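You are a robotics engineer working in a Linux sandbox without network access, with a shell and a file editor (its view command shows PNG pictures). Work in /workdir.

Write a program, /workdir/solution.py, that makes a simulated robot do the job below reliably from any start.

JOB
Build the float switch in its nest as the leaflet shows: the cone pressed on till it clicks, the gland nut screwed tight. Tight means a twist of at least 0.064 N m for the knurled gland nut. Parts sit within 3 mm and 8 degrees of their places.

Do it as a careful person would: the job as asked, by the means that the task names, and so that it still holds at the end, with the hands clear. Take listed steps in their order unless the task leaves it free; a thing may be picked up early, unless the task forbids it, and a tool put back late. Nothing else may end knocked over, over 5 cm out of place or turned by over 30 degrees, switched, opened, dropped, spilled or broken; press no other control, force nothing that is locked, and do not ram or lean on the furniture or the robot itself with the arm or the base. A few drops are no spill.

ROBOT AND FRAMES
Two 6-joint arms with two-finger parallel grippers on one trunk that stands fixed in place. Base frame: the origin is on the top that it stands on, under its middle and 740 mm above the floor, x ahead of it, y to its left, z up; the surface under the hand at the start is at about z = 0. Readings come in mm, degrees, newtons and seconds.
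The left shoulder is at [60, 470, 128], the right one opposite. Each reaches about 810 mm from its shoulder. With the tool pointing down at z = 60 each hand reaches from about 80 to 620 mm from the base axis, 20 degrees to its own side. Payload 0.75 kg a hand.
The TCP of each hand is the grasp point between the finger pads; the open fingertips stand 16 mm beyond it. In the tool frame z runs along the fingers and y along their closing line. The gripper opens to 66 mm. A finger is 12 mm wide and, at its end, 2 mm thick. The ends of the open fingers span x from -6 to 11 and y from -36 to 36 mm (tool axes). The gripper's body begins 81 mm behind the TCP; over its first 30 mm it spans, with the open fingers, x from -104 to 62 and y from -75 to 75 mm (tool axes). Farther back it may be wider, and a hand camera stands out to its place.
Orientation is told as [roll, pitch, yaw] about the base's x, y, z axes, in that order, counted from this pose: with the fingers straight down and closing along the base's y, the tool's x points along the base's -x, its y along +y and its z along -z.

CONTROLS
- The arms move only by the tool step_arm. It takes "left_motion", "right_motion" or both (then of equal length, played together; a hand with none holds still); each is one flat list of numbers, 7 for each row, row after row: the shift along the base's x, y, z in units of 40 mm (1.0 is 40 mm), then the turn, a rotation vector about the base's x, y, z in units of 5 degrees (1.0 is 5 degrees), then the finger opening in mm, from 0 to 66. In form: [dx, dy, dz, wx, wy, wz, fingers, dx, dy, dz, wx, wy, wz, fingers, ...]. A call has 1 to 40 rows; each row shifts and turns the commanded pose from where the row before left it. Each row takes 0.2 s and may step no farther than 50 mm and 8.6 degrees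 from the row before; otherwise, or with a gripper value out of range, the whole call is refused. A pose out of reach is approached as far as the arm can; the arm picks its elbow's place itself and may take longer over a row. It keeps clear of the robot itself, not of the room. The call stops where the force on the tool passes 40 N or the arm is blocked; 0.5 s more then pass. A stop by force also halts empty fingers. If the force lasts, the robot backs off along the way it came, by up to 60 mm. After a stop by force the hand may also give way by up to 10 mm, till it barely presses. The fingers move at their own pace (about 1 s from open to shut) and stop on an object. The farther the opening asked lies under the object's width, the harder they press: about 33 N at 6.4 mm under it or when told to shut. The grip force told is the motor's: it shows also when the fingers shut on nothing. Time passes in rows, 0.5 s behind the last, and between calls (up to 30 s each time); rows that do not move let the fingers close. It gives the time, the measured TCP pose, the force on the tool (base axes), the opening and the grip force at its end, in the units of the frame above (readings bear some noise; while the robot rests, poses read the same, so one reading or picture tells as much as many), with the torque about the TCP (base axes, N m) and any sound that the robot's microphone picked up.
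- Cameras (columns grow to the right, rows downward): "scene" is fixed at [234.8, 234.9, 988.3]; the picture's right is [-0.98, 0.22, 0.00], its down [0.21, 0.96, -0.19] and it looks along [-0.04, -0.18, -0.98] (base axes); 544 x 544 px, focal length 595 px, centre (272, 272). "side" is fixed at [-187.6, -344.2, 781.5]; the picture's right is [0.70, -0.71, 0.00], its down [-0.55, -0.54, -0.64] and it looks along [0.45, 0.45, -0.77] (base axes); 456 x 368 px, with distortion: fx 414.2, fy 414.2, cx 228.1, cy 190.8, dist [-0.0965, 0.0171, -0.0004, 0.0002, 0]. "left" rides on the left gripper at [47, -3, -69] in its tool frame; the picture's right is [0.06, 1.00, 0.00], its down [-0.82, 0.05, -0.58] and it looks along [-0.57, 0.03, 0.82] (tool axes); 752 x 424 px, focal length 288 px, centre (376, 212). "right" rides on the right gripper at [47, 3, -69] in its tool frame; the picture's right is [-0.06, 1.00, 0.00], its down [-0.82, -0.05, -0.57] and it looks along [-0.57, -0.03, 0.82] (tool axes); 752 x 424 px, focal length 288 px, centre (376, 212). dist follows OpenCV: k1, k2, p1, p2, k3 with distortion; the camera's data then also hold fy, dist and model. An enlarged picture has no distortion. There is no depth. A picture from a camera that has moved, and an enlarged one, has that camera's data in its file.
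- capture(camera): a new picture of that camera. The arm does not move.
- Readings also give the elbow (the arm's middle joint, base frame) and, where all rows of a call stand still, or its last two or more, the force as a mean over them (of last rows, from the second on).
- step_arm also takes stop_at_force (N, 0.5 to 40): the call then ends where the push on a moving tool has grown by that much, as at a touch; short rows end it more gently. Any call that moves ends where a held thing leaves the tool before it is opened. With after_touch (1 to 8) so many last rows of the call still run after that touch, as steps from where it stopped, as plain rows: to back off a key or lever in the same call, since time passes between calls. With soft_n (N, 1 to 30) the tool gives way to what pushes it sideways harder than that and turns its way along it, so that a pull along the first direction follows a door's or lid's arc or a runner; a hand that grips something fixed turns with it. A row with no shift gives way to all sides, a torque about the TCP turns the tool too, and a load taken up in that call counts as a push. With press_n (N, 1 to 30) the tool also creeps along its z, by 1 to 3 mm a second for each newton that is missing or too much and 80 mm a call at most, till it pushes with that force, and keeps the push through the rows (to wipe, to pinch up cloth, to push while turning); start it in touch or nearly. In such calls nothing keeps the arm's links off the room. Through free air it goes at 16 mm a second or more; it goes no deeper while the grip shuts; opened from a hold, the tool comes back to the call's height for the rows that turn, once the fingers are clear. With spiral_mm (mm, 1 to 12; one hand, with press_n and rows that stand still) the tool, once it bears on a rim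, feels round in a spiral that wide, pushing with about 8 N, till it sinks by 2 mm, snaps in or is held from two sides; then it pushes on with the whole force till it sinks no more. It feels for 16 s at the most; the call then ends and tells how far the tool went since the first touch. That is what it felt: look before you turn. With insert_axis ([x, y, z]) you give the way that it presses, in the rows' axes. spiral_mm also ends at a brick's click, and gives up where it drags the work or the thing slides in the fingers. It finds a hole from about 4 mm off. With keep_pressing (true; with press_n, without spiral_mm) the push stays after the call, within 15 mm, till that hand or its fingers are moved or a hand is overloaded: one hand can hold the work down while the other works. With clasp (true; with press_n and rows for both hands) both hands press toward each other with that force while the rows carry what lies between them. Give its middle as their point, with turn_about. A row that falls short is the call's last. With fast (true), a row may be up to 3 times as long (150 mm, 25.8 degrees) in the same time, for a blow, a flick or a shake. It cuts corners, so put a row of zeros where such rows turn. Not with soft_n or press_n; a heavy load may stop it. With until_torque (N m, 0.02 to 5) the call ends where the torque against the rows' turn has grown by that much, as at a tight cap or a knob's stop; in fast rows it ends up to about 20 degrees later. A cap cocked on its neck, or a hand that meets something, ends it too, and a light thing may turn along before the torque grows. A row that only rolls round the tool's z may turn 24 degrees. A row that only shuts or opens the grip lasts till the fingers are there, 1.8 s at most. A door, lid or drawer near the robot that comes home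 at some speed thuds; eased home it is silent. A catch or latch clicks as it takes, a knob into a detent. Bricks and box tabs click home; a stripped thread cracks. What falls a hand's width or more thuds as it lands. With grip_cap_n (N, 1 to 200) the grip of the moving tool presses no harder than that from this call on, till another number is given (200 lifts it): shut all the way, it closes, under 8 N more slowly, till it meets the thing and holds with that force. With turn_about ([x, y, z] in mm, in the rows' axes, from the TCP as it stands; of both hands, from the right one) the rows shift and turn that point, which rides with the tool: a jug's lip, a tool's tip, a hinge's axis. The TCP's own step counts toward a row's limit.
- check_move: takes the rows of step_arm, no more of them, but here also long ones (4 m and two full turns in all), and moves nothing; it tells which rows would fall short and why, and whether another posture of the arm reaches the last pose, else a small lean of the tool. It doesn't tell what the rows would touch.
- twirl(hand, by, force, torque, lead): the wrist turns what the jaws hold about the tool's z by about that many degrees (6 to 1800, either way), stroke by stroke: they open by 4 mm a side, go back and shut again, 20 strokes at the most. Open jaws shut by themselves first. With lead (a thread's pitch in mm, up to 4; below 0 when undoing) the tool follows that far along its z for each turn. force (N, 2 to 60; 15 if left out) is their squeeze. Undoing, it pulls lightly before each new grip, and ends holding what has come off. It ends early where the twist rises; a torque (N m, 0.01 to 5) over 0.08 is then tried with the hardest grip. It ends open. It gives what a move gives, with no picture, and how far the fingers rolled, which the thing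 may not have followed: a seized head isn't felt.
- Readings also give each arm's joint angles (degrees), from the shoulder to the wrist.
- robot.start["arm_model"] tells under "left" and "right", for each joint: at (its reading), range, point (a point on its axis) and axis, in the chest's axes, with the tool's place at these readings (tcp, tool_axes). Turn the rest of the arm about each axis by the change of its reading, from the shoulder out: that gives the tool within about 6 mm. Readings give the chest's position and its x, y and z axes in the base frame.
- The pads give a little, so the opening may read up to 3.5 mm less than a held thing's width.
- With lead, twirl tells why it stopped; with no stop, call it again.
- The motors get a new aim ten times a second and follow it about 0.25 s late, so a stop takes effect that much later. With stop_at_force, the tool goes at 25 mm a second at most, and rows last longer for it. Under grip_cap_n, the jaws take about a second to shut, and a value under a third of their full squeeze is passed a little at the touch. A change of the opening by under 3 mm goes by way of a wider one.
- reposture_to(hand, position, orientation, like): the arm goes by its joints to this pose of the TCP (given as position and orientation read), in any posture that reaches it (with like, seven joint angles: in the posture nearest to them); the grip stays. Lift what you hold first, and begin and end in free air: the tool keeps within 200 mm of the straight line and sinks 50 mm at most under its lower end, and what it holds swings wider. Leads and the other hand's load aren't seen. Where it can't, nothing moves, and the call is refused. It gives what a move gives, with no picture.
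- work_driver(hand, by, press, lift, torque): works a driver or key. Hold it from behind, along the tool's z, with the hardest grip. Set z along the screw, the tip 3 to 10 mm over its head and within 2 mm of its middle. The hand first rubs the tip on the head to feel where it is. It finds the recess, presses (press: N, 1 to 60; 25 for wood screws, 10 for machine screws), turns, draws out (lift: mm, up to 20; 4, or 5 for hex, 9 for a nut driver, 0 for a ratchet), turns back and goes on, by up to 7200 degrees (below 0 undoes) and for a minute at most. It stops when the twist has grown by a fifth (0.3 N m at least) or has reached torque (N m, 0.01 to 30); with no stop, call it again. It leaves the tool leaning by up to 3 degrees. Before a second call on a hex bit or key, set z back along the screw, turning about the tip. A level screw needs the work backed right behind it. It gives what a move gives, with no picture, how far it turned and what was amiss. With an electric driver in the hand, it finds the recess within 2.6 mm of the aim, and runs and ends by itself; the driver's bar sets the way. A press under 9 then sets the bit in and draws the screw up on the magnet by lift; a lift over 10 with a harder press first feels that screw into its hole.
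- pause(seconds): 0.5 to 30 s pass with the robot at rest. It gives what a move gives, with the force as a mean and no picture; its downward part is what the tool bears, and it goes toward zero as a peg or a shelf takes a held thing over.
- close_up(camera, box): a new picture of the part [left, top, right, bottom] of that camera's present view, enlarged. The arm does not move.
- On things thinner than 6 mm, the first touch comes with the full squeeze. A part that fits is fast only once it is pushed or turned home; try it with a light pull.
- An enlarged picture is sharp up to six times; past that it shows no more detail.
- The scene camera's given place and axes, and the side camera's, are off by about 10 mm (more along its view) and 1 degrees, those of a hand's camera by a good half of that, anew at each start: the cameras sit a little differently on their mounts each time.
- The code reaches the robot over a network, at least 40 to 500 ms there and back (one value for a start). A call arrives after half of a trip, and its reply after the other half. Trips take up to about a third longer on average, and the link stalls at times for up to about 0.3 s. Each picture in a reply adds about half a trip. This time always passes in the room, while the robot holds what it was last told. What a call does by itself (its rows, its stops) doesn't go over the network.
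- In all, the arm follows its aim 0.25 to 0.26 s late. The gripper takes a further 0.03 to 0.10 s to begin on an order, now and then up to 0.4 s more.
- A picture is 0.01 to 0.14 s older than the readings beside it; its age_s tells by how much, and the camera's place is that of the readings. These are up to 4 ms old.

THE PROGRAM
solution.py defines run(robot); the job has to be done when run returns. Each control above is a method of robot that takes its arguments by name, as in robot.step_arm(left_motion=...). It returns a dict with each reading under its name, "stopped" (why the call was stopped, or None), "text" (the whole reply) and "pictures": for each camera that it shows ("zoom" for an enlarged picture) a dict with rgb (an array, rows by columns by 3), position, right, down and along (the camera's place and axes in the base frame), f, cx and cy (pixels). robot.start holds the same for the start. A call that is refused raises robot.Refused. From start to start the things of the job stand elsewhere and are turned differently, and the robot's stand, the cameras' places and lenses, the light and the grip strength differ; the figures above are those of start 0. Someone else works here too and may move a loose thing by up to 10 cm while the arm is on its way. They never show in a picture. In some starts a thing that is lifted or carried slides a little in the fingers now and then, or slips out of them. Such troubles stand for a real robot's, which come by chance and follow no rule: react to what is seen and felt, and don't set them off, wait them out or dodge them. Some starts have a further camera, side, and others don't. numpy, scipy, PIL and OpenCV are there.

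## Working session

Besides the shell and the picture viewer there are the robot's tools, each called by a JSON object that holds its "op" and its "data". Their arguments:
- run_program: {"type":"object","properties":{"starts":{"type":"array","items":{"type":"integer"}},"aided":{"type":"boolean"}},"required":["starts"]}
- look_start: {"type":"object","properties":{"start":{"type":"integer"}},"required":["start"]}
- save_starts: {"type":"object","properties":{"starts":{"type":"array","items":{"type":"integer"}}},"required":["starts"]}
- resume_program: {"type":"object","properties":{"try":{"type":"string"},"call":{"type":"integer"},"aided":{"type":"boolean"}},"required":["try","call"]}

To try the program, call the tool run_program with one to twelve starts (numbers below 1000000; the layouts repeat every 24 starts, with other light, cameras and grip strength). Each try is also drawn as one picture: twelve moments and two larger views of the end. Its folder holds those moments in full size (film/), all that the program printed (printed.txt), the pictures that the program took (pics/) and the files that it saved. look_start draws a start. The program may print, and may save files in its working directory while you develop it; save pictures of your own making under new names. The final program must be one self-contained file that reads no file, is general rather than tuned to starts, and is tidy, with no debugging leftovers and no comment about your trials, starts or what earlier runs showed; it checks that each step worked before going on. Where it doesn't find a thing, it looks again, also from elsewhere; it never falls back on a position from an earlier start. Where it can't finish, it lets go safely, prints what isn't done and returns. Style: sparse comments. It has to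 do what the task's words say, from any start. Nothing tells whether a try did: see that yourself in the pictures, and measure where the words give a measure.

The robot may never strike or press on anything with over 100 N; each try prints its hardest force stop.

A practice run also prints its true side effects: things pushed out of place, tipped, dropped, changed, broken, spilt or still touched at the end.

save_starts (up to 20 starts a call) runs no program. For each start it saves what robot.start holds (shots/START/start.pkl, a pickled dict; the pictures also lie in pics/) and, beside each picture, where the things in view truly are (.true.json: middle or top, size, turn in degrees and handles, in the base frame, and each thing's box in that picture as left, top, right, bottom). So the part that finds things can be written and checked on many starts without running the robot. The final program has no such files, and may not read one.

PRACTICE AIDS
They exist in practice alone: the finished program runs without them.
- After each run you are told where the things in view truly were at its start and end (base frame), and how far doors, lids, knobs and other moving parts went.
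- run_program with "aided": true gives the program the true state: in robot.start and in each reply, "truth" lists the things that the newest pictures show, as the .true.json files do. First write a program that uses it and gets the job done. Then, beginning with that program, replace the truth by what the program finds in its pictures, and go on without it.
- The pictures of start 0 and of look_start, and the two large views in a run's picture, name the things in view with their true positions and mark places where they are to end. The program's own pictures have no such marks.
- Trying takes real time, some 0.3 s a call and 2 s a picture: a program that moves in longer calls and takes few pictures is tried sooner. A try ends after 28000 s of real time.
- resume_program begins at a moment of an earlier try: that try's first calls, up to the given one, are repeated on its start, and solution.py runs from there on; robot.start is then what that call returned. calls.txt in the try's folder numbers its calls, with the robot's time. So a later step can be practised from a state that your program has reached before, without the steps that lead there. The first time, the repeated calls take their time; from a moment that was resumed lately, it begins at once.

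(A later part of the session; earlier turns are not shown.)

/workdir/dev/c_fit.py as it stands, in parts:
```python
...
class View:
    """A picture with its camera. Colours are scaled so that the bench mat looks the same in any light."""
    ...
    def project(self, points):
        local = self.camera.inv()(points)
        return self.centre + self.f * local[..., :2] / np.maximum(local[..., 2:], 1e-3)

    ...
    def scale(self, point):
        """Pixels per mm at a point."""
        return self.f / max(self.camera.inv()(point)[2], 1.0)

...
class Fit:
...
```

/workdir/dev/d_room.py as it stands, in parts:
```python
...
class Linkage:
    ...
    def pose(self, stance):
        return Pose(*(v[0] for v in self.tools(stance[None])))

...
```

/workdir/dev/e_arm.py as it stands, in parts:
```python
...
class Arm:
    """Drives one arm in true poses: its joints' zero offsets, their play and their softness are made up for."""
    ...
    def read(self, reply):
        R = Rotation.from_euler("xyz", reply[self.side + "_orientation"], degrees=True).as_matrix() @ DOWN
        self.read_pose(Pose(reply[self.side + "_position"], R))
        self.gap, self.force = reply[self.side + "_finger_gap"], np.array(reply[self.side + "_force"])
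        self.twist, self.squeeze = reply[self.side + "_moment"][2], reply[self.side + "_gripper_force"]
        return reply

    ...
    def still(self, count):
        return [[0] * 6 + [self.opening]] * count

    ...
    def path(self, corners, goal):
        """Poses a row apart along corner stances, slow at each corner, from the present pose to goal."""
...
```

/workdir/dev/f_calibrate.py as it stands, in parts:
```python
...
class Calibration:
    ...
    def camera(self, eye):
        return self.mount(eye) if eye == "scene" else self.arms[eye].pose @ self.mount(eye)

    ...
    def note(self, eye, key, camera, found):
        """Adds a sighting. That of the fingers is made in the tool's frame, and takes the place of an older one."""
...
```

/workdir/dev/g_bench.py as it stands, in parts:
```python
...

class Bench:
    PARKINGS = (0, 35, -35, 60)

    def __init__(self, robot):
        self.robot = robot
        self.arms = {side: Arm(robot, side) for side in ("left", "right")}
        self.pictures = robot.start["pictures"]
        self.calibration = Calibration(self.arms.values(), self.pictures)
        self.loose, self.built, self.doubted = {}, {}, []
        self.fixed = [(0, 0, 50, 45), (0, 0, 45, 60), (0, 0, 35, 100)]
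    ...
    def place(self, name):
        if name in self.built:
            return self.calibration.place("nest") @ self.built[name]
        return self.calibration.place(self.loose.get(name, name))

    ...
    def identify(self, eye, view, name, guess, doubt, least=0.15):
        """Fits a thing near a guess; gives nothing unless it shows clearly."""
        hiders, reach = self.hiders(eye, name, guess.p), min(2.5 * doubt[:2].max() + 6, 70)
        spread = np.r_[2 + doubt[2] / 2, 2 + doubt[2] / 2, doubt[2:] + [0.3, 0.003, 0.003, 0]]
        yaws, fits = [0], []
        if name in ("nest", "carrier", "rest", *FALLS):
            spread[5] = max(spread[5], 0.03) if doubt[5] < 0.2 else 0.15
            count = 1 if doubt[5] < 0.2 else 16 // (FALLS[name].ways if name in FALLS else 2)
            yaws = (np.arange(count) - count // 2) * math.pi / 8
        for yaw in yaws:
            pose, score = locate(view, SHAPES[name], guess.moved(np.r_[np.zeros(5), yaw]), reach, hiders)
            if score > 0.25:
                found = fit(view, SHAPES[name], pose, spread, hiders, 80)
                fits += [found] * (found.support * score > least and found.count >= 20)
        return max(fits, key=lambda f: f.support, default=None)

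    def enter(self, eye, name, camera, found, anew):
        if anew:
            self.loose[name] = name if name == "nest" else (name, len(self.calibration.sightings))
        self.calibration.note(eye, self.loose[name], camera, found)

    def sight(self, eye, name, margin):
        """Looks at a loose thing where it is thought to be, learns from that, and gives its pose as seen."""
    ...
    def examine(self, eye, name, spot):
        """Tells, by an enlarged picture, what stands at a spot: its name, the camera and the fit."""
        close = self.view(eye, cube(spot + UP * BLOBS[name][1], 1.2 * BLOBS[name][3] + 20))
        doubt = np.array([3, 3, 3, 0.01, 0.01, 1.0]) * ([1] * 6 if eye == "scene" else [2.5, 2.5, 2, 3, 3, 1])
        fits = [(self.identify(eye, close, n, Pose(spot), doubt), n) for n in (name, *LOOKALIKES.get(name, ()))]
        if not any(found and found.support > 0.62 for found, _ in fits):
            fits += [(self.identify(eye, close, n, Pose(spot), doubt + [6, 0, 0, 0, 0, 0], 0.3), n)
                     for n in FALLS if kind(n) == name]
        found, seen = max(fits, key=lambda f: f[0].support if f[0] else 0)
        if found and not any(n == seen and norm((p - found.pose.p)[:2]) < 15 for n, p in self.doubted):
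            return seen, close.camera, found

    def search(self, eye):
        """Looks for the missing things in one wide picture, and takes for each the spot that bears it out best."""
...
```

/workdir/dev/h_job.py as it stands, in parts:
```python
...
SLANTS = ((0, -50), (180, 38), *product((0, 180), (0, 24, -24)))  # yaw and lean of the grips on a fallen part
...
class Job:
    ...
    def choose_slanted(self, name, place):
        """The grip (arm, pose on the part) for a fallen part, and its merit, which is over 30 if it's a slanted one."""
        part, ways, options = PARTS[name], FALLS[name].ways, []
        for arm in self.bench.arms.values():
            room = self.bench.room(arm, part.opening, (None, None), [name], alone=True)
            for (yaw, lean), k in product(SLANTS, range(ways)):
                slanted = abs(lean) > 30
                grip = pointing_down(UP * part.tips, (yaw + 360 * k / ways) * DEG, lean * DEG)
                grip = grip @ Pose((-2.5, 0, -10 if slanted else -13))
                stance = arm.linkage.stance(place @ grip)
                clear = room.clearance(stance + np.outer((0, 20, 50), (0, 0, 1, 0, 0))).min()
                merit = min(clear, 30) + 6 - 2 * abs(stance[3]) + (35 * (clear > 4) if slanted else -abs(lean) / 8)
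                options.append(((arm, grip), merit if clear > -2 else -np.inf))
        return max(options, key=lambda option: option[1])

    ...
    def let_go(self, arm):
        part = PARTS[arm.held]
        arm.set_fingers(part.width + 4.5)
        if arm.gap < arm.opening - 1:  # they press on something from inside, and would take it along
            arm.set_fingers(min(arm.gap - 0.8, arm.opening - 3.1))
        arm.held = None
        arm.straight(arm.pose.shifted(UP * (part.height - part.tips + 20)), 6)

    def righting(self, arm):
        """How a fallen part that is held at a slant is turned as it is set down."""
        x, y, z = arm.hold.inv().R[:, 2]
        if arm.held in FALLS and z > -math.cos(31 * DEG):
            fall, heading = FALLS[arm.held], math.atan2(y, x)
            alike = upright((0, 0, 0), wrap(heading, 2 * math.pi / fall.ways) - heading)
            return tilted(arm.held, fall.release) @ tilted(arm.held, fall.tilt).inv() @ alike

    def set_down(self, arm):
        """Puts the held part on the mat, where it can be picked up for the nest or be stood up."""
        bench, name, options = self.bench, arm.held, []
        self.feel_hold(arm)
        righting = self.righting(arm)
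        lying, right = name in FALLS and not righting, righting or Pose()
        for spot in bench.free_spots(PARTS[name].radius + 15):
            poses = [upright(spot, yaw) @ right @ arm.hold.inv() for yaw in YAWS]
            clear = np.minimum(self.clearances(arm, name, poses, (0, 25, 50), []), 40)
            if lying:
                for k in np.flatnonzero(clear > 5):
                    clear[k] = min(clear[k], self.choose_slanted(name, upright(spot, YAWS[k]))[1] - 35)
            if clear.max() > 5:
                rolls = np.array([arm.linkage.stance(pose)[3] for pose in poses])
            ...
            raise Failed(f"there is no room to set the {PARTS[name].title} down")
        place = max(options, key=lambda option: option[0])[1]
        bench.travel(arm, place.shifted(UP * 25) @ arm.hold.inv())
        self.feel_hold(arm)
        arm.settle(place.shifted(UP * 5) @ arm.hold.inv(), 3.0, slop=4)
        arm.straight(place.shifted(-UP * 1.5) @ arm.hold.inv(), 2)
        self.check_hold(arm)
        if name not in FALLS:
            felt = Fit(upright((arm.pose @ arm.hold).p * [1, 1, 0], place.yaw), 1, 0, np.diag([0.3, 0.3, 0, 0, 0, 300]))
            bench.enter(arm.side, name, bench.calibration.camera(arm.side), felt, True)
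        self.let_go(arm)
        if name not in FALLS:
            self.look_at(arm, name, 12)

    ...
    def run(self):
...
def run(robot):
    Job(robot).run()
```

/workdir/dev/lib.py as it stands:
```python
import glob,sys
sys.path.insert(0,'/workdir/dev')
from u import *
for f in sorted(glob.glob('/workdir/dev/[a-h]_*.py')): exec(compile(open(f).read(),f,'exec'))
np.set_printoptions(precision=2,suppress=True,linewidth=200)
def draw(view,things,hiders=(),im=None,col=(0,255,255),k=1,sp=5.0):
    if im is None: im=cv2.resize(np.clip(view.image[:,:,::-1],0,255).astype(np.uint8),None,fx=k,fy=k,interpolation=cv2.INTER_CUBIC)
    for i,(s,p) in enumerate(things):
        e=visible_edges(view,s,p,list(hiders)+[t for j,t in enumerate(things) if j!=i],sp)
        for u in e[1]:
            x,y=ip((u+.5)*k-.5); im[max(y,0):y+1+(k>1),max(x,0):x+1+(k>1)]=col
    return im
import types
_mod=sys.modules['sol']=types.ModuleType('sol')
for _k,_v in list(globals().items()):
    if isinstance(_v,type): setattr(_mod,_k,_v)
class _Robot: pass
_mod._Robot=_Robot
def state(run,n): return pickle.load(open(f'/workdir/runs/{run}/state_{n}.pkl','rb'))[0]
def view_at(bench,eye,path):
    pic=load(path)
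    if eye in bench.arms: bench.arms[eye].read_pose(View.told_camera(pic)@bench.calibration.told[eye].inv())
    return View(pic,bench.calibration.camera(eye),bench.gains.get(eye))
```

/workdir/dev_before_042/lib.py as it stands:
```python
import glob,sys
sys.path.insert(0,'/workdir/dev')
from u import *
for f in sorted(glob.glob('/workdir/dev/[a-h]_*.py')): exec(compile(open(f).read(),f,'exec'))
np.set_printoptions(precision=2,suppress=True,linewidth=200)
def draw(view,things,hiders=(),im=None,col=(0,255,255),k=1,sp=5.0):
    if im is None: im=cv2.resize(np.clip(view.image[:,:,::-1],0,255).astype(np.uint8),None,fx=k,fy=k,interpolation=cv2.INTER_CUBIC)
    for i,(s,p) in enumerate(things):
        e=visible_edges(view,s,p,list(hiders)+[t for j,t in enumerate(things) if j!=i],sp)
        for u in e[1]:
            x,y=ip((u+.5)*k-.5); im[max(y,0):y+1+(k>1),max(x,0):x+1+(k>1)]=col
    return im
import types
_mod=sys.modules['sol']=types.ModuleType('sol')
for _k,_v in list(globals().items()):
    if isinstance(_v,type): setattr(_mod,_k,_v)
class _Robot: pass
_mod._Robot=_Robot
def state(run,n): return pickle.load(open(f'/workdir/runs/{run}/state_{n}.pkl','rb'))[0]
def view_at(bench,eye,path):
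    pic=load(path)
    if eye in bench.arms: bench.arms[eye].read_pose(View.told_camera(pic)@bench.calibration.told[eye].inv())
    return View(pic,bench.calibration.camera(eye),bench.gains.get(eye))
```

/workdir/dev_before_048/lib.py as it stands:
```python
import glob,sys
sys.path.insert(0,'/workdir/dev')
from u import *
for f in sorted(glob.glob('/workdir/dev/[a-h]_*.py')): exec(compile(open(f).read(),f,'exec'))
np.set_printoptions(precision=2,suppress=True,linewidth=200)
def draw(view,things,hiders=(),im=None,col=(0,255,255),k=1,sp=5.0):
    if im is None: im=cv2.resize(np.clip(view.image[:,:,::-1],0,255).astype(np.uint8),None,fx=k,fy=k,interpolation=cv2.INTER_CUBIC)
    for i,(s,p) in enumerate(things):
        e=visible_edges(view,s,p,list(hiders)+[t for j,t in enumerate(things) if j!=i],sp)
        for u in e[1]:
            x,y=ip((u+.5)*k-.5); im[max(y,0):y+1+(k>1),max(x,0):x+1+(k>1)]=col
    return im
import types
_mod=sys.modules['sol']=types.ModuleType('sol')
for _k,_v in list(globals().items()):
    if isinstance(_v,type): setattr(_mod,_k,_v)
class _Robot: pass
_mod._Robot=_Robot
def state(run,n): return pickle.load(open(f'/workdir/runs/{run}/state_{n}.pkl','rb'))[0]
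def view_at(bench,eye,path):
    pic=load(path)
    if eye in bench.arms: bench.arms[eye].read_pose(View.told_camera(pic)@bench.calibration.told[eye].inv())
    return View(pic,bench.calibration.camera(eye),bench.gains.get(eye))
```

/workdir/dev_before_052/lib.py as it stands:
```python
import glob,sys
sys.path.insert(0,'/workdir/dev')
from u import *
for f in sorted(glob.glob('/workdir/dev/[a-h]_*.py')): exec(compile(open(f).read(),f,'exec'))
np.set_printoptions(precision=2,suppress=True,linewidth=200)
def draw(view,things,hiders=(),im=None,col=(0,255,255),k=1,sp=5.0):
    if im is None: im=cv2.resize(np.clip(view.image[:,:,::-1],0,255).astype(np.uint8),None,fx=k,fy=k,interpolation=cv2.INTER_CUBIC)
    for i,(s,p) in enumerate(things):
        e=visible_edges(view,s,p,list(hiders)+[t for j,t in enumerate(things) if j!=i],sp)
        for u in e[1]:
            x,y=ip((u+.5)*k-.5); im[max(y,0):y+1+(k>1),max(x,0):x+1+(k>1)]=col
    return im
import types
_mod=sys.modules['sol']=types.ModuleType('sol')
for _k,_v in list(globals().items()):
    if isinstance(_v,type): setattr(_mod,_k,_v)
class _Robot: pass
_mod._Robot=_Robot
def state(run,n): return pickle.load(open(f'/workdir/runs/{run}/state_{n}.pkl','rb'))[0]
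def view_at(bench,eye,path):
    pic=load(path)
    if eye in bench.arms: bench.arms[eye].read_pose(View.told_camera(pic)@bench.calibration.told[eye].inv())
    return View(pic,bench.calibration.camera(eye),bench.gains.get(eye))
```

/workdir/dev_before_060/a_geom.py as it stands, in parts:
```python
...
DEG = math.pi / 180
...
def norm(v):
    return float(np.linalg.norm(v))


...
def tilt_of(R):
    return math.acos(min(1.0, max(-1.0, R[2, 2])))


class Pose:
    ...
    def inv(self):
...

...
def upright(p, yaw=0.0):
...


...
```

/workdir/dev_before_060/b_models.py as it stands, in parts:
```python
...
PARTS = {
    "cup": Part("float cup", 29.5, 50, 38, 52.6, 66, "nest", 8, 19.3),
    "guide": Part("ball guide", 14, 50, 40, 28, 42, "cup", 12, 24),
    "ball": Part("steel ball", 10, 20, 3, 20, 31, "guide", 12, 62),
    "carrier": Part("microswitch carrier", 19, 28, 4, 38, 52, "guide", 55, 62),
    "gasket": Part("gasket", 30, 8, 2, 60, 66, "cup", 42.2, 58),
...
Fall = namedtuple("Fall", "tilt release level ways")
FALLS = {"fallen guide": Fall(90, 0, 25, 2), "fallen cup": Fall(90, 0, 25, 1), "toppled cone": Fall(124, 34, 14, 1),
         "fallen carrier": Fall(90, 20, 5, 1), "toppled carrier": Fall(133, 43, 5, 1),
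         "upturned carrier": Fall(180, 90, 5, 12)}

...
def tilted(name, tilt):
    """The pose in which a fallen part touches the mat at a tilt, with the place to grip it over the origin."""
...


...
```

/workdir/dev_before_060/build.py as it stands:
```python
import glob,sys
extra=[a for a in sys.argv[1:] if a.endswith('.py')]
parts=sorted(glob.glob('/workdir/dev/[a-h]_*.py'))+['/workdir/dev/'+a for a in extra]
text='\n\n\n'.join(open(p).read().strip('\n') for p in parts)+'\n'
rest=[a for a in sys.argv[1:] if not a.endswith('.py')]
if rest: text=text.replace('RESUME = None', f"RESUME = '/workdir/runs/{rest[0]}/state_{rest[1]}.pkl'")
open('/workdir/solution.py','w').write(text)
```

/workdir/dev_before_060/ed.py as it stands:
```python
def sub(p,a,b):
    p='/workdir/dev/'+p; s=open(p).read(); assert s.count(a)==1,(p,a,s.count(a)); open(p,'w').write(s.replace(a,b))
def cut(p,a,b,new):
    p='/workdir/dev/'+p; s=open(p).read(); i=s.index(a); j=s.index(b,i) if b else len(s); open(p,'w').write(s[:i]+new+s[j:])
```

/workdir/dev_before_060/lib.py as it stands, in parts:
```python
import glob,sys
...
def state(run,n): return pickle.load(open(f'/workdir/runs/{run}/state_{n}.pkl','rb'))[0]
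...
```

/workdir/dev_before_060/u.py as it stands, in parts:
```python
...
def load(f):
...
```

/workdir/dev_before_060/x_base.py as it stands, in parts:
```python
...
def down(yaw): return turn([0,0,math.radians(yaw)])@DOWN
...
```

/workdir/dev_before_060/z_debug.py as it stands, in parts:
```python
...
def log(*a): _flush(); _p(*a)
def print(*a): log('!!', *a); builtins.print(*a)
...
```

View /workdir/runs/065_start449/film.png

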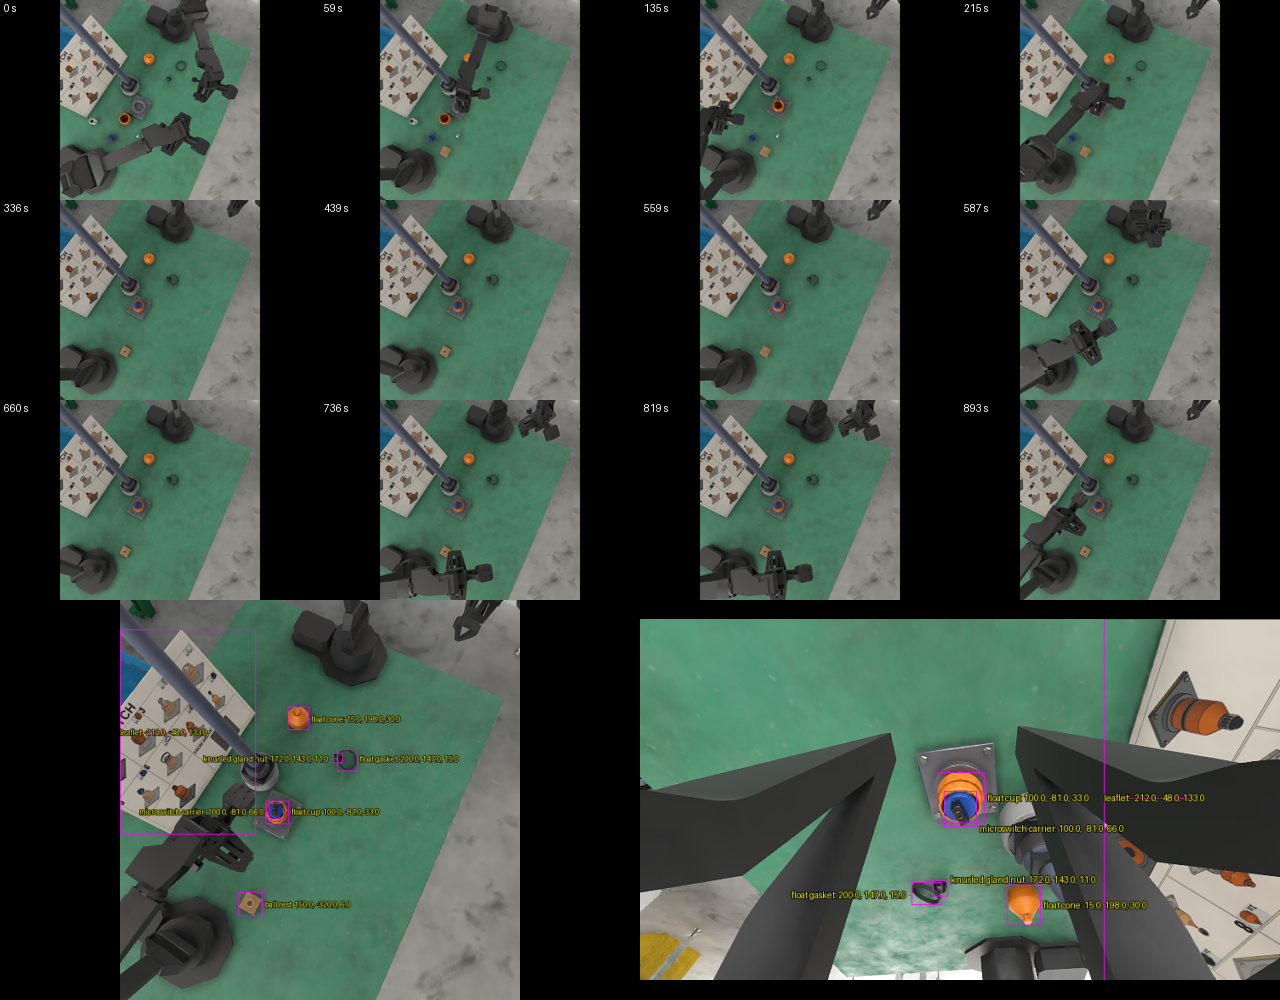

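```bash
cd /workdir; cat > /tmp/e.py <<'EOF'
exec(open('/workdir/dev/ed.py').read())
sub('b_models.py','''         "upturned carrier": Fall(180, 90, 5, 12)}''','''         "upturned carrier": Fall(180, 90, 5, 12), "propped gasket": Fall(20, 20, 4, 1)}''')
g='g_bench.py'
sub(g,'''        yaws, fits = [0], []
''','''        spread[2:5] += np.array([3, 0.12, 0.12]) * name.startswith("propped")
        yaws, fits = [0], []
''')
sub(g,'''        if anew:
            self.loose[name] = name if name == "nest" else (name, len(self.calibration.sightings))
''','''        if anew:
            self.loose[name] = name if name == "nest" else (name, len(self.calibration.sightings))
        if name.startswith("propped"):
            found = roughly(found.pose)
''')
sub(g,'''class Bench:
''','''def roughly(pose):
    """A sighting that tells where on the mat a thing is and its heading, but nothing of height or tilt."""
    return Fit(upright(pose.p * [1, 1, 0], pose.yaw), information=np.diag([0.3, 0.3, 0, 0, 0, 300]))


class Bench:
''')
f='h_job.py'
cut(f,'''            felt = Fit(upright(''','''        self.let_go(arm)
        if name not in FALLS:
            self.look_at''','''            felt = roughly(upright((arm.pose @ arm.hold).p, place.yaw))
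            bench.enter(arm.side, name, bench.calibration.camera(arm.side), felt, True)
''')
sub(f,'''        part, ways, options = PARTS[name], FALLS[name].ways, []
''','''        part, fall, options = PARTS[name], FALLS[name], []
        slants = SLANTS if fall.release < fall.tilt else SLANTS[2:]
''')
sub(f,'product(SLANTS, range(ways))','product(slants, range(fall.ways))')
sub(f,'(yaw + 360 * k / ways)','(yaw + 360 * k / fall.ways)')
cut(f,'''        x, y, z = arm.hold.inv().R[:, 2]''','''            alike = upright''','''        (x, y, z), fall = arm.hold.inv().R[:, 2], FALLS.get(arm.held)
        if not fall or fall.release == fall.tilt:
            return Pose()
        if z > -math.cos(31 * DEG):
            heading = math.atan2(y, x)
''')
sub(f,'''"""How a fallen part that is held at a slant is turned as it is set down."""''','''"""How the held part is turned as it is set down, so that it ends upright. Nothing, if this grip won't do."""''')
sub(f,'lying, right = name in FALLS and not righting, righting or Pose()','lying, right = not righting, righting or Pose()')
EOF
python3 /tmp/e.py; ls runs/065_start449 | grep state; python3 dev/build.py z_debug.py 065_start449 169
```

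```text
state_105.pkl
state_119.pkl
state_132.pkl
state_155.pkl
state_165.pkl
state_169.pkl
state_256.pkl
state_297.pkl
state_38.pkl
state_447.pkl
state_52.pkl
state_524.pkl
state_599.pkl
state_66.pkl
state_76.pkl
state_93.pkl
```

{"op": "resume_program", "data": {"try": "065_start449", "call": 169}}

```text
start 449: the program ran to its end; ended at 822 s after 282 calls; force stops 0; side effects: none; picture: runs/066_start449/film.png
truly, at the start (base frame, mm): float cup middle [69.0, -173.0, 25.0], turned -7.0 degrees; ball guide middle [-72.0, -262.0, 25.0], turned 162.0 degrees; steel ball middle [170.0, -220.0, 10.0], turned 122.0 degrees; microswitch carrier middle [53.0, -293.0, 13.0], turned 158.0 degrees; float gasket middle [198.0, 250.0, 4.0], turned 50.0 degrees; float cone middle [15.0, 198.0, 30.0], turned 57.0 degrees; knurled gland nut middle [172.0, 143.0, 11.0], turned -127.0 degrees; ball rest middle [150.0, -320.0, 6.0], turned 90.0 degrees
truly, at the end (base frame, mm): float cup middle [100.0, -81.0, 33.0], turned -89.0 degrees; ball guide middle [100.0, -81.0, 36.0], turned 104.0 degrees; steel ball middle [100.0, -81.0, 21.0], turned 32.0 degrees; microswitch carrier middle [100.0, -81.0, 66.0], turned 87.0 degrees; float gasket middle [100.0, -81.0, 46.0], turned 120.0 degrees; float cone middle [100.0, -81.0, 80.0], turned 76.0 degrees; knurled gland nut middle [100.0, -81.0, 111.0], turned -167.0 degrees; ball rest middle [150.0, -320.0, 6.0], turned 90.0 degrees
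Mishap: the gasket had fallen over. Trying again.
```

```bash
cd /workdir; grep -m8 'gasket sup' runs/066_start449/log.txt | tail -5 | cut -c1-120; grep -m4 'propped gasket sup' runs/066_start449/log.txt | cut -c1-120; cat > dev/t27.py <<'EOF'
exec(open('/workdir/dev/lib.py').read())
import re,os
from multiprocessing import Pool
def one(run):
    t=open(f'/workdir/runs/{run}/log.txt').read()
    m=re.search(r'== \(cup\) #(\d+)',t)
    try: job=state(run,int(m[1]))
    except Exception as e: return None
    b=job.bench
    if 'gasket' not in b.loose: return None
    p=b.place('gasket').p; del b.loose['gasket']; best=None
    for f in sorted(glob.glob(f'/workdir/runs/{run}/pics/*_zoom.png'))[:16]:
        pic=load(f)
        if pic['position'][2]<600: continue
        v=View(pic,b.calibration.camera('scene'),b.gains['scene']); d=norm(v.project(p)-v.size/2)/v.scale(p)
        if d<15: best=v
    if not best: return None
    doubt=np.array([3,3,3,.01,.01,1.0])
    a=b.identify('scene',best,'gasket',Pose(p),doubt); c=b.identify('scene',best,'propped gasket',Pose(p),doubt+[6,0,0,0,0,0],0.3)
    return f"{run[9:]} {a.support if a else 0:.2f} "+(f"{c.support:.2f}/t{tilt_of((c.pose@tilted('propped gasket',20)).R)/DEG:.0f}" if c else '-')
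runs=[os.path.basename(os.path.dirname(f)) for f in sorted(glob.glob('/workdir/runs/04[679]_*/log.txt')+glob.glob('/workdir/runs/065_*/log.txt'))]
with Pool(4) as p: print('; '.join(filter(None,p.map(one,runs))))
EOF
python3 dev/t27.py
```

```text
   [60] gasket sup 0.21 n 215 loc 0.43 at [192.95 152.3    0.12] tilt [ 0.21 -0.02] yaw 0
   [60] propped gasket sup 0.50 n 249 loc 0.49 at [195.97 147.95  -3.72] tilt [ 3.91 11.41] yaw 163
   [61] propped gasket sup 0.55 n 357 loc 0.58 at [195.25 150.5    1.37] tilt [ 6.57 -7.23] yaw -143
   [62] propped gasket sup 0.55 n 388 loc 0.75 at [196.1  149.48   0.97] tilt [ 3.6  -1.72] yaw -160
   [63] propped gasket sup 0.65 n 294 loc 0.00 at [ 2.77  0.46 26.56] tilt [-3.26 -1.49] yaw 7
   [60] propped gasket sup 0.50 n 249 loc 0.49 at [195.97 147.95  -3.72] tilt [ 3.91 11.41] yaw 163
   [61] propped gasket sup 0.55 n 357 loc 0.58 at [195.25 150.5    1.37] tilt [ 6.57 -7.23] yaw -143
   [62] propped gasket sup 0.55 n 388 loc 0.75 at [196.1  149.48   0.97] tilt [ 3.6  -1.72] yaw -160
   [63] propped gasket sup 0.65 n 294 loc 0.00 at [ 2.77  0.46 26.56] tilt [-3.26 -1.49] yaw 7
19 0.40 0.43/t5; 302 0.48 -; 305 0.49 -; 307 0.43 0.44/t7; 62 0.49 0.52/t9; 64 0.50 0.50/t2; 65 0.47 -; 67 0.46 0.46/t8; 69 0.39 -; 70 0.45 -; 71 0.56 0.55/t1; 72 0.40 -; 400 0.50 0.50/t1; 401 0.46 -; 402 0.39 -; 403 0.68 0.67/t1; 404 0.53 -; 405 0.51 -; 406 0.50 -; 407 0.53 0.53/t2; 408 0.48 -; 409 0.43 -; 410 0.47 -; 411 0.49 0.49/t3; 401 0.46 -; 411 0.48 0.48/t3; 412 0.48 0.53/t9; 413 0.53 0.52/t2; 414 0.47 -; 415 0.44 -; 416 0.67 0.67/t1; 418 0.46 -; 419 0.51 0.49/t4; 420 0.43 -; 421 0.41 -; 446 0.48 0.48/t5; 447 0.60 0.59/t1; 448 0.50 -; 449 0.52 -; 450 0.40 -; 451 0.53 0.54/t3; 452 0.61 0.60/t1; 453 0.55 -; 454 0.49 -; 455 0.52 -; 456 0.43 -; 457 0.50 0.49/t3
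```

```bash
cd /workdir; cat > /tmp/e.py <<'EOF'
exec(open('/workdir/dev/ed.py').read())
sub('b_models.py','''FALLS = {"fallen guide"''','''PROPPED = "propped gasket"  # it leans on something, at any tilt near this one
FALLS = {"fallen guide"''')
sub('b_models.py','"propped gasket": Fall(20, 20, 4, 1)}','PROPPED: Fall(20, 20, 4, 1)}')
g='g_bench.py'
sub(g,'''        spread[2:5] += np.array([3, 0.12, 0.12]) * name.startswith("propped")
''','''        if name == PROPPED:
            spread[2:5] += 3, 0.12, 0.12
''')
sub(g,'''        if name.startswith("propped"):
            found = roughly(found.pose)
        self.calibration.note(eye, self.loose[name], camera, found)''','''        self.calibration.note(eye, self.loose[name], camera, roughly(found.pose) if name == PROPPED else found)''')
sub(g,'''key=lambda f: f[0].support if f[0] else 0)''','''key=lambda f: f[0].support - 0.14 * (f[1] == PROPPED) if f[0] else 0)''')
EOF
python3 /tmp/e.py; cat > dev/n15.py <<'EOF'
# practice only: lets two of the parts go in mid-carry, to practise the recovery
_bring, _send2, _drop = Job.bring, Arm.send, {'now': False, 'names': None}
def bring(self, arm):
    if _drop['names'] is None:
        rng = _drop['rng'] = np.random.default_rng(int(abs(self.bench.place('nest').p[0]) * 1000))
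        _drop['names'] = [str(rng.choice(['ball', 'nut'])), str(rng.choice(['cup', 'guide', 'carrier', 'gasket', 'cone']))]
    if arm.held in _drop['names']: _drop['names'].remove(arm.held); _drop['now'] = True
    return _bring(self, arm)
def send2(self, rows, **o):
    if not _drop['now']: return _send2(self, rows, **o)
    _drop['now'] = False; k = int(_drop['rng'].integers(1, max(2, min(len(rows) - 3, 16)))); w = min(PARTS[self.held].width + 6, 66)
    _send2(self, rows[:k] + [r[:6] + [w] for r in rows[k:k + 3]])
    print('DROP', self.held, self.pose.p.round())
    self.opening = 0; _send2(self, self.still(6)); return False
Job.bring, Arm.send = bring, send2
EOF
python3 dev/build.py z_debug.py n15.py
```

```text
(no output)
```

{"op": "run_program", "data": {"starts": [446,447,448,450,451,452,453,454,455,456], "aided": true}}

```text
start 446: the program ran to its end; ended at 719 s after 399 calls; force stops 0; side effects: none; picture: runs/067_start446/film.png
truly, at the start (base frame, mm): float cup middle [285.0, 260.0, 25.0], turned 25.0 degrees; ball guide middle [179.0, 295.0, 25.0], turned -131.0 degrees; steel ball middle [232.0, 315.0, 10.0], turned -70.0 degrees; microswitch carrier middle [432.0, 295.0, 13.0], turned 115.0 degrees; float gasket middle [231.0, 66.0, 4.0], turned -146.0 degrees; float cone middle [129.0, -77.0, 30.0], turned 17.0 degrees; knurled gland nut middle [50.0, 114.0, 11.0], turned -27.0 degrees; ball rest middle [332.0, 403.0, 6.0], turned -135.0 degrees
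truly, at the end (base frame, mm): float cup middle [198.0, 198.0, 33.0], turned -6.0 degrees; ball guide middle [198.0, 198.0, 36.0], turned -154.0 degrees; steel ball middle [198.0, 198.0, 21.0], turned -100.0 degrees; microswitch carrier middle [198.0, 198.0, 66.0], turned 47.0 degrees; float gasket middle [198.0, 198.0, 46.0], turned 161.0 degrees; float cone middle [198.0, 198.0, 80.0], turned 23.0 degrees; knurled gland nut middle [198.0, 198.0, 111.0], turned -13.0 degrees; ball rest middle [332.0, 403.0, 6.0], turned -135.0 degrees
DROP ball [225. 234. 101.]
Mishap: the left arm was stopped on its way. Trying again.
The steel ball has slipped out of the fingers.
DROP gasket [202. 190. 134.]
Mishap: the left arm was stopped on its way. Trying again.
The gasket has slipped out of the fingers.
Mishap: the gasket doesn't sit in its place. Trying again.

start 447: the program ran to its end; ended at 871 s after 473 calls; force stops 0; side effects: none; picture: runs/067_start447/film.png
truly, at the start (base frame, mm): float cup middle [85.0, -72.0, 25.0], turned 126.0 degrees; ball guide middle [-29.0, -82.0, 25.0], turned -73.0 degrees; steel ball middle [133.0, -219.0, 10.0], turned 127.0 degrees; microswitch carrier middle [233.0, 54.0, 13.0], turned 109.0 degrees; float gasket middle [362.0, 219.0, 4.0], turned 34.0 degrees; float cone middle [227.0, 221.0, 30.0], turned -110.0 degrees; knurled gland nut middle [178.0, 112.0, 11.0], turned -160.0 degrees; ball rest middle [21.0, -191.0, 6.0], turned 45.0 degrees; leaflet middle [-72.0, 202.0, 133.0], turned 49.0 degrees
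truly, at the end (base frame, mm): float cup middle [155.0, 15.0, 33.0], turned 116.0 degrees; ball guide middle [155.0, 14.0, 36.0], turned -80.0 degrees; steel ball middle [155.0, 15.0, 21.0], turned 138.0 degrees; microswitch carrier middle [156.0, 15.0, 66.0], turned 67.0 degrees; float gasket middle [155.0, 15.0, 46.0], turned 86.0 degrees; float cone middle [151.0, 314.0, 23.0], turned 157.0 degrees; knurled gland nut middle [178.0, 112.0, 11.0], turned -160.0 degrees; leaflet middle [-72.0, 202.0, 133.0], turned 49.0 degrees
DROP ball [ 160. -144.   79.]
Mishap: the right arm was stopped on its way. Trying again.
The steel ball has slipped out of the fingers.
DROP cone [157.  22. 163.]
Mishap: the left arm was stopped on its way. Trying again.
The cone has slipped out of the fingers.
Mishap: no hand gets at the toppled cone. Trying again.
Mishap: no hand gets at the toppled cone. Trying again.
Mishap: no hand gets at the toppled cone. Trying again.
Mishap: no hand gets at the toppled cone. Trying again.
Mishap: no hand gets at the toppled cone. Trying again.
Mishap: no hand gets at the toppled cone. Trying again.
Giving up: no hand gets at the toppled cone. Not done: fitting the cone, fitting the gland nut, tightening the gland nut.

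start 448: the program ran to its end; ended at 546 s after 349 calls; force stops 8, the hardest at 54 N; side effects: none; picture: runs/067_start448/film.png
truly, at the start (base frame, mm): float cup middle [155.0, -76.0, 25.0], turned -41.0 degrees; ball guide middle [-36.0, -226.0, 25.0], turned 136.0 degrees; steel ball middle [40.0, -91.0, 10.0], turned -3.0 degrees; microswitch carrier middle [183.0, -301.0, 13.0], turned -25.0 degrees; float gasket middle [74.0, 219.0, 4.0], turned 102.0 degrees; float cone middle [135.0, 309.0, 30.0], turned 11.0 degrees; knurled gland nut middle [20.0, 141.0, 11.0], turned 65.0 degrees; ball rest middle [150.0, -220.0, 6.0], turned 90.0 degrees
truly, at the end (base frame, mm): 
DROP gasket [ 95. 166.  91.]
Mishap: the left arm was stopped on its way. Trying again.
The gasket has slipped out of the fingers.
DROP nut [ 85.  27. 153.]
Mishap: the left arm was stopped on its way. Trying again.
The gland nut has slipped out of the fingers.
Mishap: the left hand has met something. Trying again.
Mishap: the left hand has met something. Trying again.
Mishap: the left hand has met something. Trying again.
Mishap: the left hand has met something. Trying again.
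Mishap: the left hand has met something. Trying again.
Mishap: the left hand has met something. Trying again.
Giving up: the left hand has met something. Not done: fitting the gland nut, tightening the gland nut.
While withdrawing: the left hand has met something.

start 450: the program ran to its end; ended at 765 s after 423 calls; force stops 0; side effects: none; picture: runs/067_start450/film.png
truly, at the start (base frame, mm): float cup middle [244.0, -20.0, 25.0], turned -177.0 degrees; ball guide middle [96.0, -155.0, 25.0], turned -39.0 degrees; steel ball middle [334.0, -233.0, 10.0], turned -161.0 degrees; microswitch carrier middle [175.0, -115.0, 13.0], turned -137.0 degrees; float gasket middle [92.0, 92.0, 4.0], turned 58.0 degrees; float cone middle [66.0, 285.0, 30.0], turned -119.0 degrees; knurled gland nut middle [235.0, 176.0, 11.0], turned -27.0 degrees; ball rest middle [150.0, -270.0, 6.0], turned 90.0 degrees
truly, at the end (base frame, mm): float cup middle [100.0, -31.0, 33.0], turned 166.0 degrees; ball guide middle [100.0, -31.0, 36.0], turned -118.0 degrees; steel ball middle [100.0, -31.0, 21.0], turned -157.0 degrees; microswitch carrier middle [100.0, -31.0, 66.0], turned -96.0 degrees; float gasket middle [100.0, -31.0, 46.0], turned -13.0 degrees; float cone middle [100.0, -31.0, 80.0], turned -141.0 degrees; knurled gland nut middle [100.0, -31.0, 111.0], turned -33.0 degrees; ball rest middle [150.0, -270.0, 6.0], turned 90.0 degrees
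DROP cone [ 66. 213. 121.]
Mishap: the left arm was stopped on its way. Trying again.
The cone has slipped out of the fingers.
DROP nut [112.  11. 154.]
Mishap: the left arm was stopped on its way. Trying again.
The gland nut has slipped out of the fingers.

start 451: the program ran to its end; ended at 849 s after 490 calls; force stops 0; side effects: none; picture: runs/067_start451/film.png
truly, at the start (base frame, mm): float cup middle [153.0, 262.0, 25.0], turned 130.0 degrees; ball guide middle [377.0, 226.0, 25.0], turned 151.0 degrees; steel ball middle [259.0, 285.0, 10.0], turned 78.0 degrees; microswitch carrier middle [195.0, 408.0, 13.0], turned -179.0 degrees; float gasket middle [74.0, 185.0, 4.0], turned 58.0 degrees; float cone middle [-24.0, 121.0, 30.0], turned -90.0 degrees; knurled gland nut middle [53.0, 84.0, 11.0], turned -19.0 degrees; ball rest middle [332.0, 403.0, 6.0], turned -135.0 degrees; leaflet middle [256.0, -19.0, 133.0], turned -146.0 degrees
truly, at the end (base frame, mm): float cup middle [198.0, 198.0, 33.0], turned 114.0 degrees; ball guide middle [198.0, 198.0, 36.0], turned 99.0 degrees; steel ball middle [198.0, 198.0, 21.0], turned 0.0 degrees; microswitch carrier middle [198.0, 198.0, 66.0], turned 45.0 degrees; float gasket middle [198.0, 198.0, 46.0], turned 67.0 degrees; float cone middle [198.0, 198.0, 80.0], turned -68.0 degrees; knurled gland nut middle [198.0, 198.0, 111.0], turned -6.0 degrees; ball rest middle [332.0, 403.0, 6.0], turned -135.0 degrees
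DROP cup [166. 239. 121.]
Mishap: the left arm was stopped on its way. Trying again.
The float cup has slipped out of the fingers.
Mishap: the float cup has been moved. Trying again.
Mishap: the fingers don't close on the float cup. Trying again.
Mishap: the fingers don't close on the float cup. Trying again.
Mishap: the fingers don't close on the float cup. Trying again.
Mishap: the guide isn't where it was. Trying again.
DROP ball [222. 204. 108.]
Mishap: the left arm was stopped on its way. Trying again.
The steel ball has slipped out of the fingers.

start 452: the program ran to its end; ended at 1406 s after 732 calls; force stops 5, the hardest at 50 N; side effects: none; picture: runs/067_start452/film.png
truly, at the start (base frame, mm): float cup middle [400.0, 392.0, 25.0], turned -139.0 degrees; ball guide middle [208.0, 226.0, 25.0], turned -116.0 degrees; steel ball middle [384.0, 135.0, 10.0], turned 48.0 degrees; microswitch carrier middle [380.0, 200.0, 13.0], turned 28.0 degrees; float gasket middle [58.0, 108.0, 4.0], turned -97.0 degrees; float cone middle [-107.0, -45.0, 30.0], turned 77.0 degrees; knurled gland nut middle [126.0, 34.0, 11.0], turned -170.0 degrees; ball rest middle [332.0, 332.0, 6.0], turned -135.0 degrees; leaflet middle [293.0, -134.0, 133.0], turned -143.0 degrees
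truly, at the end (base frame, mm): float cup middle [198.0, 128.0, 33.0], turned 162.0 degrees; ball guide middle [198.0, 128.0, 36.0], turned -129.0 degrees; microswitch carrier middle [198.0, 128.0, 66.0], turned -122.0 degrees; float gasket middle [198.0, 127.0, 46.0], turned -75.0 degrees; float cone middle [198.0, 128.0, 80.0], turned 97.0 degrees; knurled gland nut middle [276.0, 49.0, 11.0], turned -61.0 degrees; ball rest middle [332.0, 332.0, 6.0], turned -135.0 degrees; leaflet middle [293.0, -134.0, 133.0], turned -143.0 degrees
DROP cone [197. 127. 175.]
Mishap: the left arm was stopped on its way. Trying again.
The cone has slipped out of the fingers.
Mishap: the cone had fallen over. Trying again.
Mishap: the cone had fallen over. Trying again.
DROP nut [191. 124. 157.]
Mishap: the left arm was stopped on its way. Trying again.
The gland nut has slipped out of the fingers.
Mishap: the left hand has met something. Trying again.
Mishap: no hand gets at the gland nut. Trying again.
Mishap: the nut isn't where it was. Trying again.
Mishap: the nut isn't where it was. Trying again.
Mishap: the nut isn't where it was. Trying again.
Mishap: the nut isn't where it was. Trying again.
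Giving up: the left hand has met something. Not done: fitting the gland nut, tightening the gland nut.
While withdrawing: the left hand has met something.

start 453: the program ran to its end; ended at 768 s after 602 calls; force stops 0; side effects: fs ball on the floor; picture: runs/067_start453/film.png
truly, at the start (base frame, mm): float cup middle [91.0, -166.0, 25.0], turned 92.0 degrees; ball guide middle [-34.0, -211.0, 25.0], turned 119.0 degrees; steel ball middle [22.0, -219.0, 10.0], turned -19.0 degrees; microswitch carrier middle [233.0, -183.0, 13.0], turned 165.0 degrees; float gasket middle [215.0, 35.0, 4.0], turned -77.0 degrees; float cone middle [20.0, 190.0, 30.0], turned -136.0 degrees; knurled gland nut middle [155.0, 125.0, 11.0], turned 105.0 degrees; ball rest middle [150.0, -270.0, 6.0], turned 90.0 degrees
truly, at the end (base frame, mm): float cup middle [100.0, -31.0, 33.0], turned -105.0 degrees; ball guide middle [101.0, -31.0, 36.0], turned 89.0 degrees; steel ball middle [-152.0, -1329.0, -730.0], turned -27.0 degrees; microswitch carrier middle [233.0, -183.0, 13.0], turned 165.0 degrees; float gasket middle [215.0, 35.0, 4.0], turned -77.0 degrees; float cone middle [20.0, 190.0, 30.0], turned -136.0 degrees; knurled gland nut middle [155.0, 125.0, 11.0], turned 105.0 degrees; ball rest middle [150.0, -270.0, 6.0], turned 90.0 degrees
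Mishap: the cup isn't where it was. Trying again.
DROP ball [104. -28.  97.]
Mishap: the right arm was stopped on its way. Trying again.
The steel ball has slipped out of the fingers.
Mishap: no hand gets at the steel ball. Trying again.
Mishap: the ball isn't where it was. Trying again.
Mishap: no hand gets at the steel ball. Trying again.
Mishap: no hand gets at the steel ball. Trying again.
Mishap: the ball isn't where it was. Trying again.
Mishap: no hand gets at the steel ball. Trying again.
Giving up: no hand gets at the steel ball. Not done: fitting the steel ball, fitting the microswitch carrier, fitting the gasket, fitting the cone, fitting the gland nut, tightening the gland nut.

start 454: the program ran to its end; ended at 521 s after 286 calls; force stops 0; side effects: none; picture: runs/067_start454/film.png
truly, at the start (base frame, mm): float cup middle [6.0, -110.0, 25.0], turned -127.0 degrees; ball guide middle [-67.0, -146.0, 25.0], turned -96.0 degrees; steel ball middle [14.0, -201.0, 10.0], turned 5.0 degrees; microswitch carrier middle [-174.0, -160.0, 13.0], turned 14.0 degrees; float gasket middle [318.0, -38.0, 4.0], turned 56.0 degrees; float cone middle [419.0, 65.0, 30.0], turned 79.0 degrees; knurled gland nut middle [172.0, 222.0, 11.0], turned -7.0 degrees
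truly, at the end (base frame, mm): float cup middle [85.0, -56.0, 33.0], turned -145.0 degrees; ball guide middle [85.0, -56.0, 36.0], turned 44.0 degrees; steel ball middle [85.0, -56.0, 21.0], turned -127.0 degrees; microswitch carrier middle [84.0, -56.0, 66.0], turned -11.0 degrees; float gasket middle [85.0, -55.0, 46.0], turned 73.0 degrees; float cone middle [350.0, 12.0, 30.0], turned 56.0 degrees; knurled gland nut middle [172.0, 222.0, 11.0], turned -7.0 degrees
DROP cone [312.  -3. 132.]
Mishap: the left arm was stopped on its way. Trying again.
The cone has slipped out of the fingers.
Mishap: the fingers don't close on the cone. Trying again.
Mishap: the fingers don't close on the cone. Trying again.
Mishap: the fingers don't close on the cone. Trying again.
Mishap: the fingers don't close on the cone. Trying again.
Mishap: the fingers don't close on the cone. Trying again.
Mishap: the fingers don't close on the cone. Trying again.
Giving up: the fingers don't close on the cone. Not done: fitting the cone, fitting the gland nut, tightening the gland nut.

start 455: the program ran to its end; ended at 812 s after 853 calls; force stops 0; side effects: fs ball on the floor; picture: runs/067_start455/film.png
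truly, at the start (base frame, mm): float cup middle [110.0, -56.0, 25.0], turned 130.0 degrees; ball guide middle [160.0, 285.0, 25.0], turned -83.0 degrees; steel ball middle [192.0, -115.0, 10.0], turned -170.0 degrees; microswitch carrier middle [281.0, 21.0, 13.0], turned 50.0 degrees; float gasket middle [118.0, 161.0, 4.0], turned 167.0 degrees; float cone middle [263.0, 357.0, 30.0], turned 177.0 degrees; knurled gland nut middle [217.0, 149.0, 11.0], turned 64.0 degrees; ball rest middle [200.0, -170.0, 6.0], turned 90.0 degrees
truly, at the end (base frame, mm): float cup middle [150.0, 71.0, 33.0], turned 137.0 degrees; ball guide middle [150.0, 71.0, 36.0], turned -72.0 degrees; steel ball middle [-8.0, -1446.0, -730.0], turned 160.0 degrees; microswitch carrier middle [281.0, 21.0, 13.0], turned 50.0 degrees; float gasket middle [118.0, 161.0, 4.0], turned 167.0 degrees; float cone middle [263.0, 357.0, 30.0], turned 177.0 degrees; knurled gland nut middle [217.0, 149.0, 11.0], turned 64.0 degrees; ball rest middle [200.0, -170.0, 6.0], turned 90.0 degrees; leaflet middle [-164.0, 54.0, 133.0], turned 91.0 degrees
Mishap: the left arm was stopped on its way. Trying again.
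The float cup has slipped out of the fingers.
Mishap: the guide isn't where it was. Trying again.
DROP ball [142.  60. 127.]
Mishap: the left arm was stopped on its way. Trying again.
The steel ball has slipped out of the fingers.
Mishap: the steel ball isn't to be seen. Trying again.
Mishap: the steel ball isn't to be seen. Trying again.
Mishap: the steel ball isn't to be seen. Trying again.
Mishap: the steel ball isn't to be seen. Trying again.
Mishap: the steel ball isn't to be seen. Trying again.
Mishap: the steel ball isn't to be seen. Trying again.
Giving up: the steel ball isn't to be seen. Not done: fitting the steel ball, fitting the microswitch carrier, fitting the gasket, fitting the cone, fitting the gland nut, tightening the gland nut.

start 456: the program ran to its end; ended at 741 s after 443 calls; force stops 0; side effects: none; picture: runs/067_start456/film.png
truly, at the start (base frame, mm): float cup middle [230.0, -70.0, 25.0], turned -125.0 degrees; ball guide middle [137.0, 66.0, 25.0], turned 42.0 degrees; steel ball middle [304.0, -17.0, 10.0], turned 100.0 degrees; microswitch carrier middle [237.0, -256.0, 13.0], turned -131.0 degrees; float gasket middle [90.0, 181.0, 4.0], turned -6.0 degrees; float cone middle [-107.0, 162.0, 30.0], turned 99.0 degrees; knurled gland nut middle [98.0, -134.0, 11.0], turned -139.0 degrees; ball rest middle [332.0, -191.0, 6.0], turned 135.0 degrees; leaflet middle [-70.0, -174.0, 133.0], turned 134.0 degrees
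truly, at the end (base frame, mm): float cup middle [127.0, -57.0, 33.0], turned -134.0 degrees; ball guide middle [127.0, -57.0, 36.0], turned 24.0 degrees; steel ball middle [127.0, -57.0, 21.0], turned 94.0 degrees; microswitch carrier middle [128.0, -57.0, 66.0], turned 134.0 degrees; float gasket middle [127.0, -57.0, 46.0], turned -23.0 degrees; float cone middle [127.0, -57.0, 80.0], turned 155.0 degrees; knurled gland nut middle [127.0, -57.0, 111.0], turned -158.0 degrees; ball rest middle [332.0, -191.0, 6.0], turned 135.0 degrees
DROP ball [190. -50.  99.]
Mishap: the left arm was stopped on its way. Trying again.
The steel ball has slipped out of the fingers.
Mishap: the cone has slipped out of the fingers. Trying again.
DROP cone [ 16. 135. 169.]
Mishap: the left arm was stopped on its way. Trying again.
The cone has slipped out of the fingers.
```

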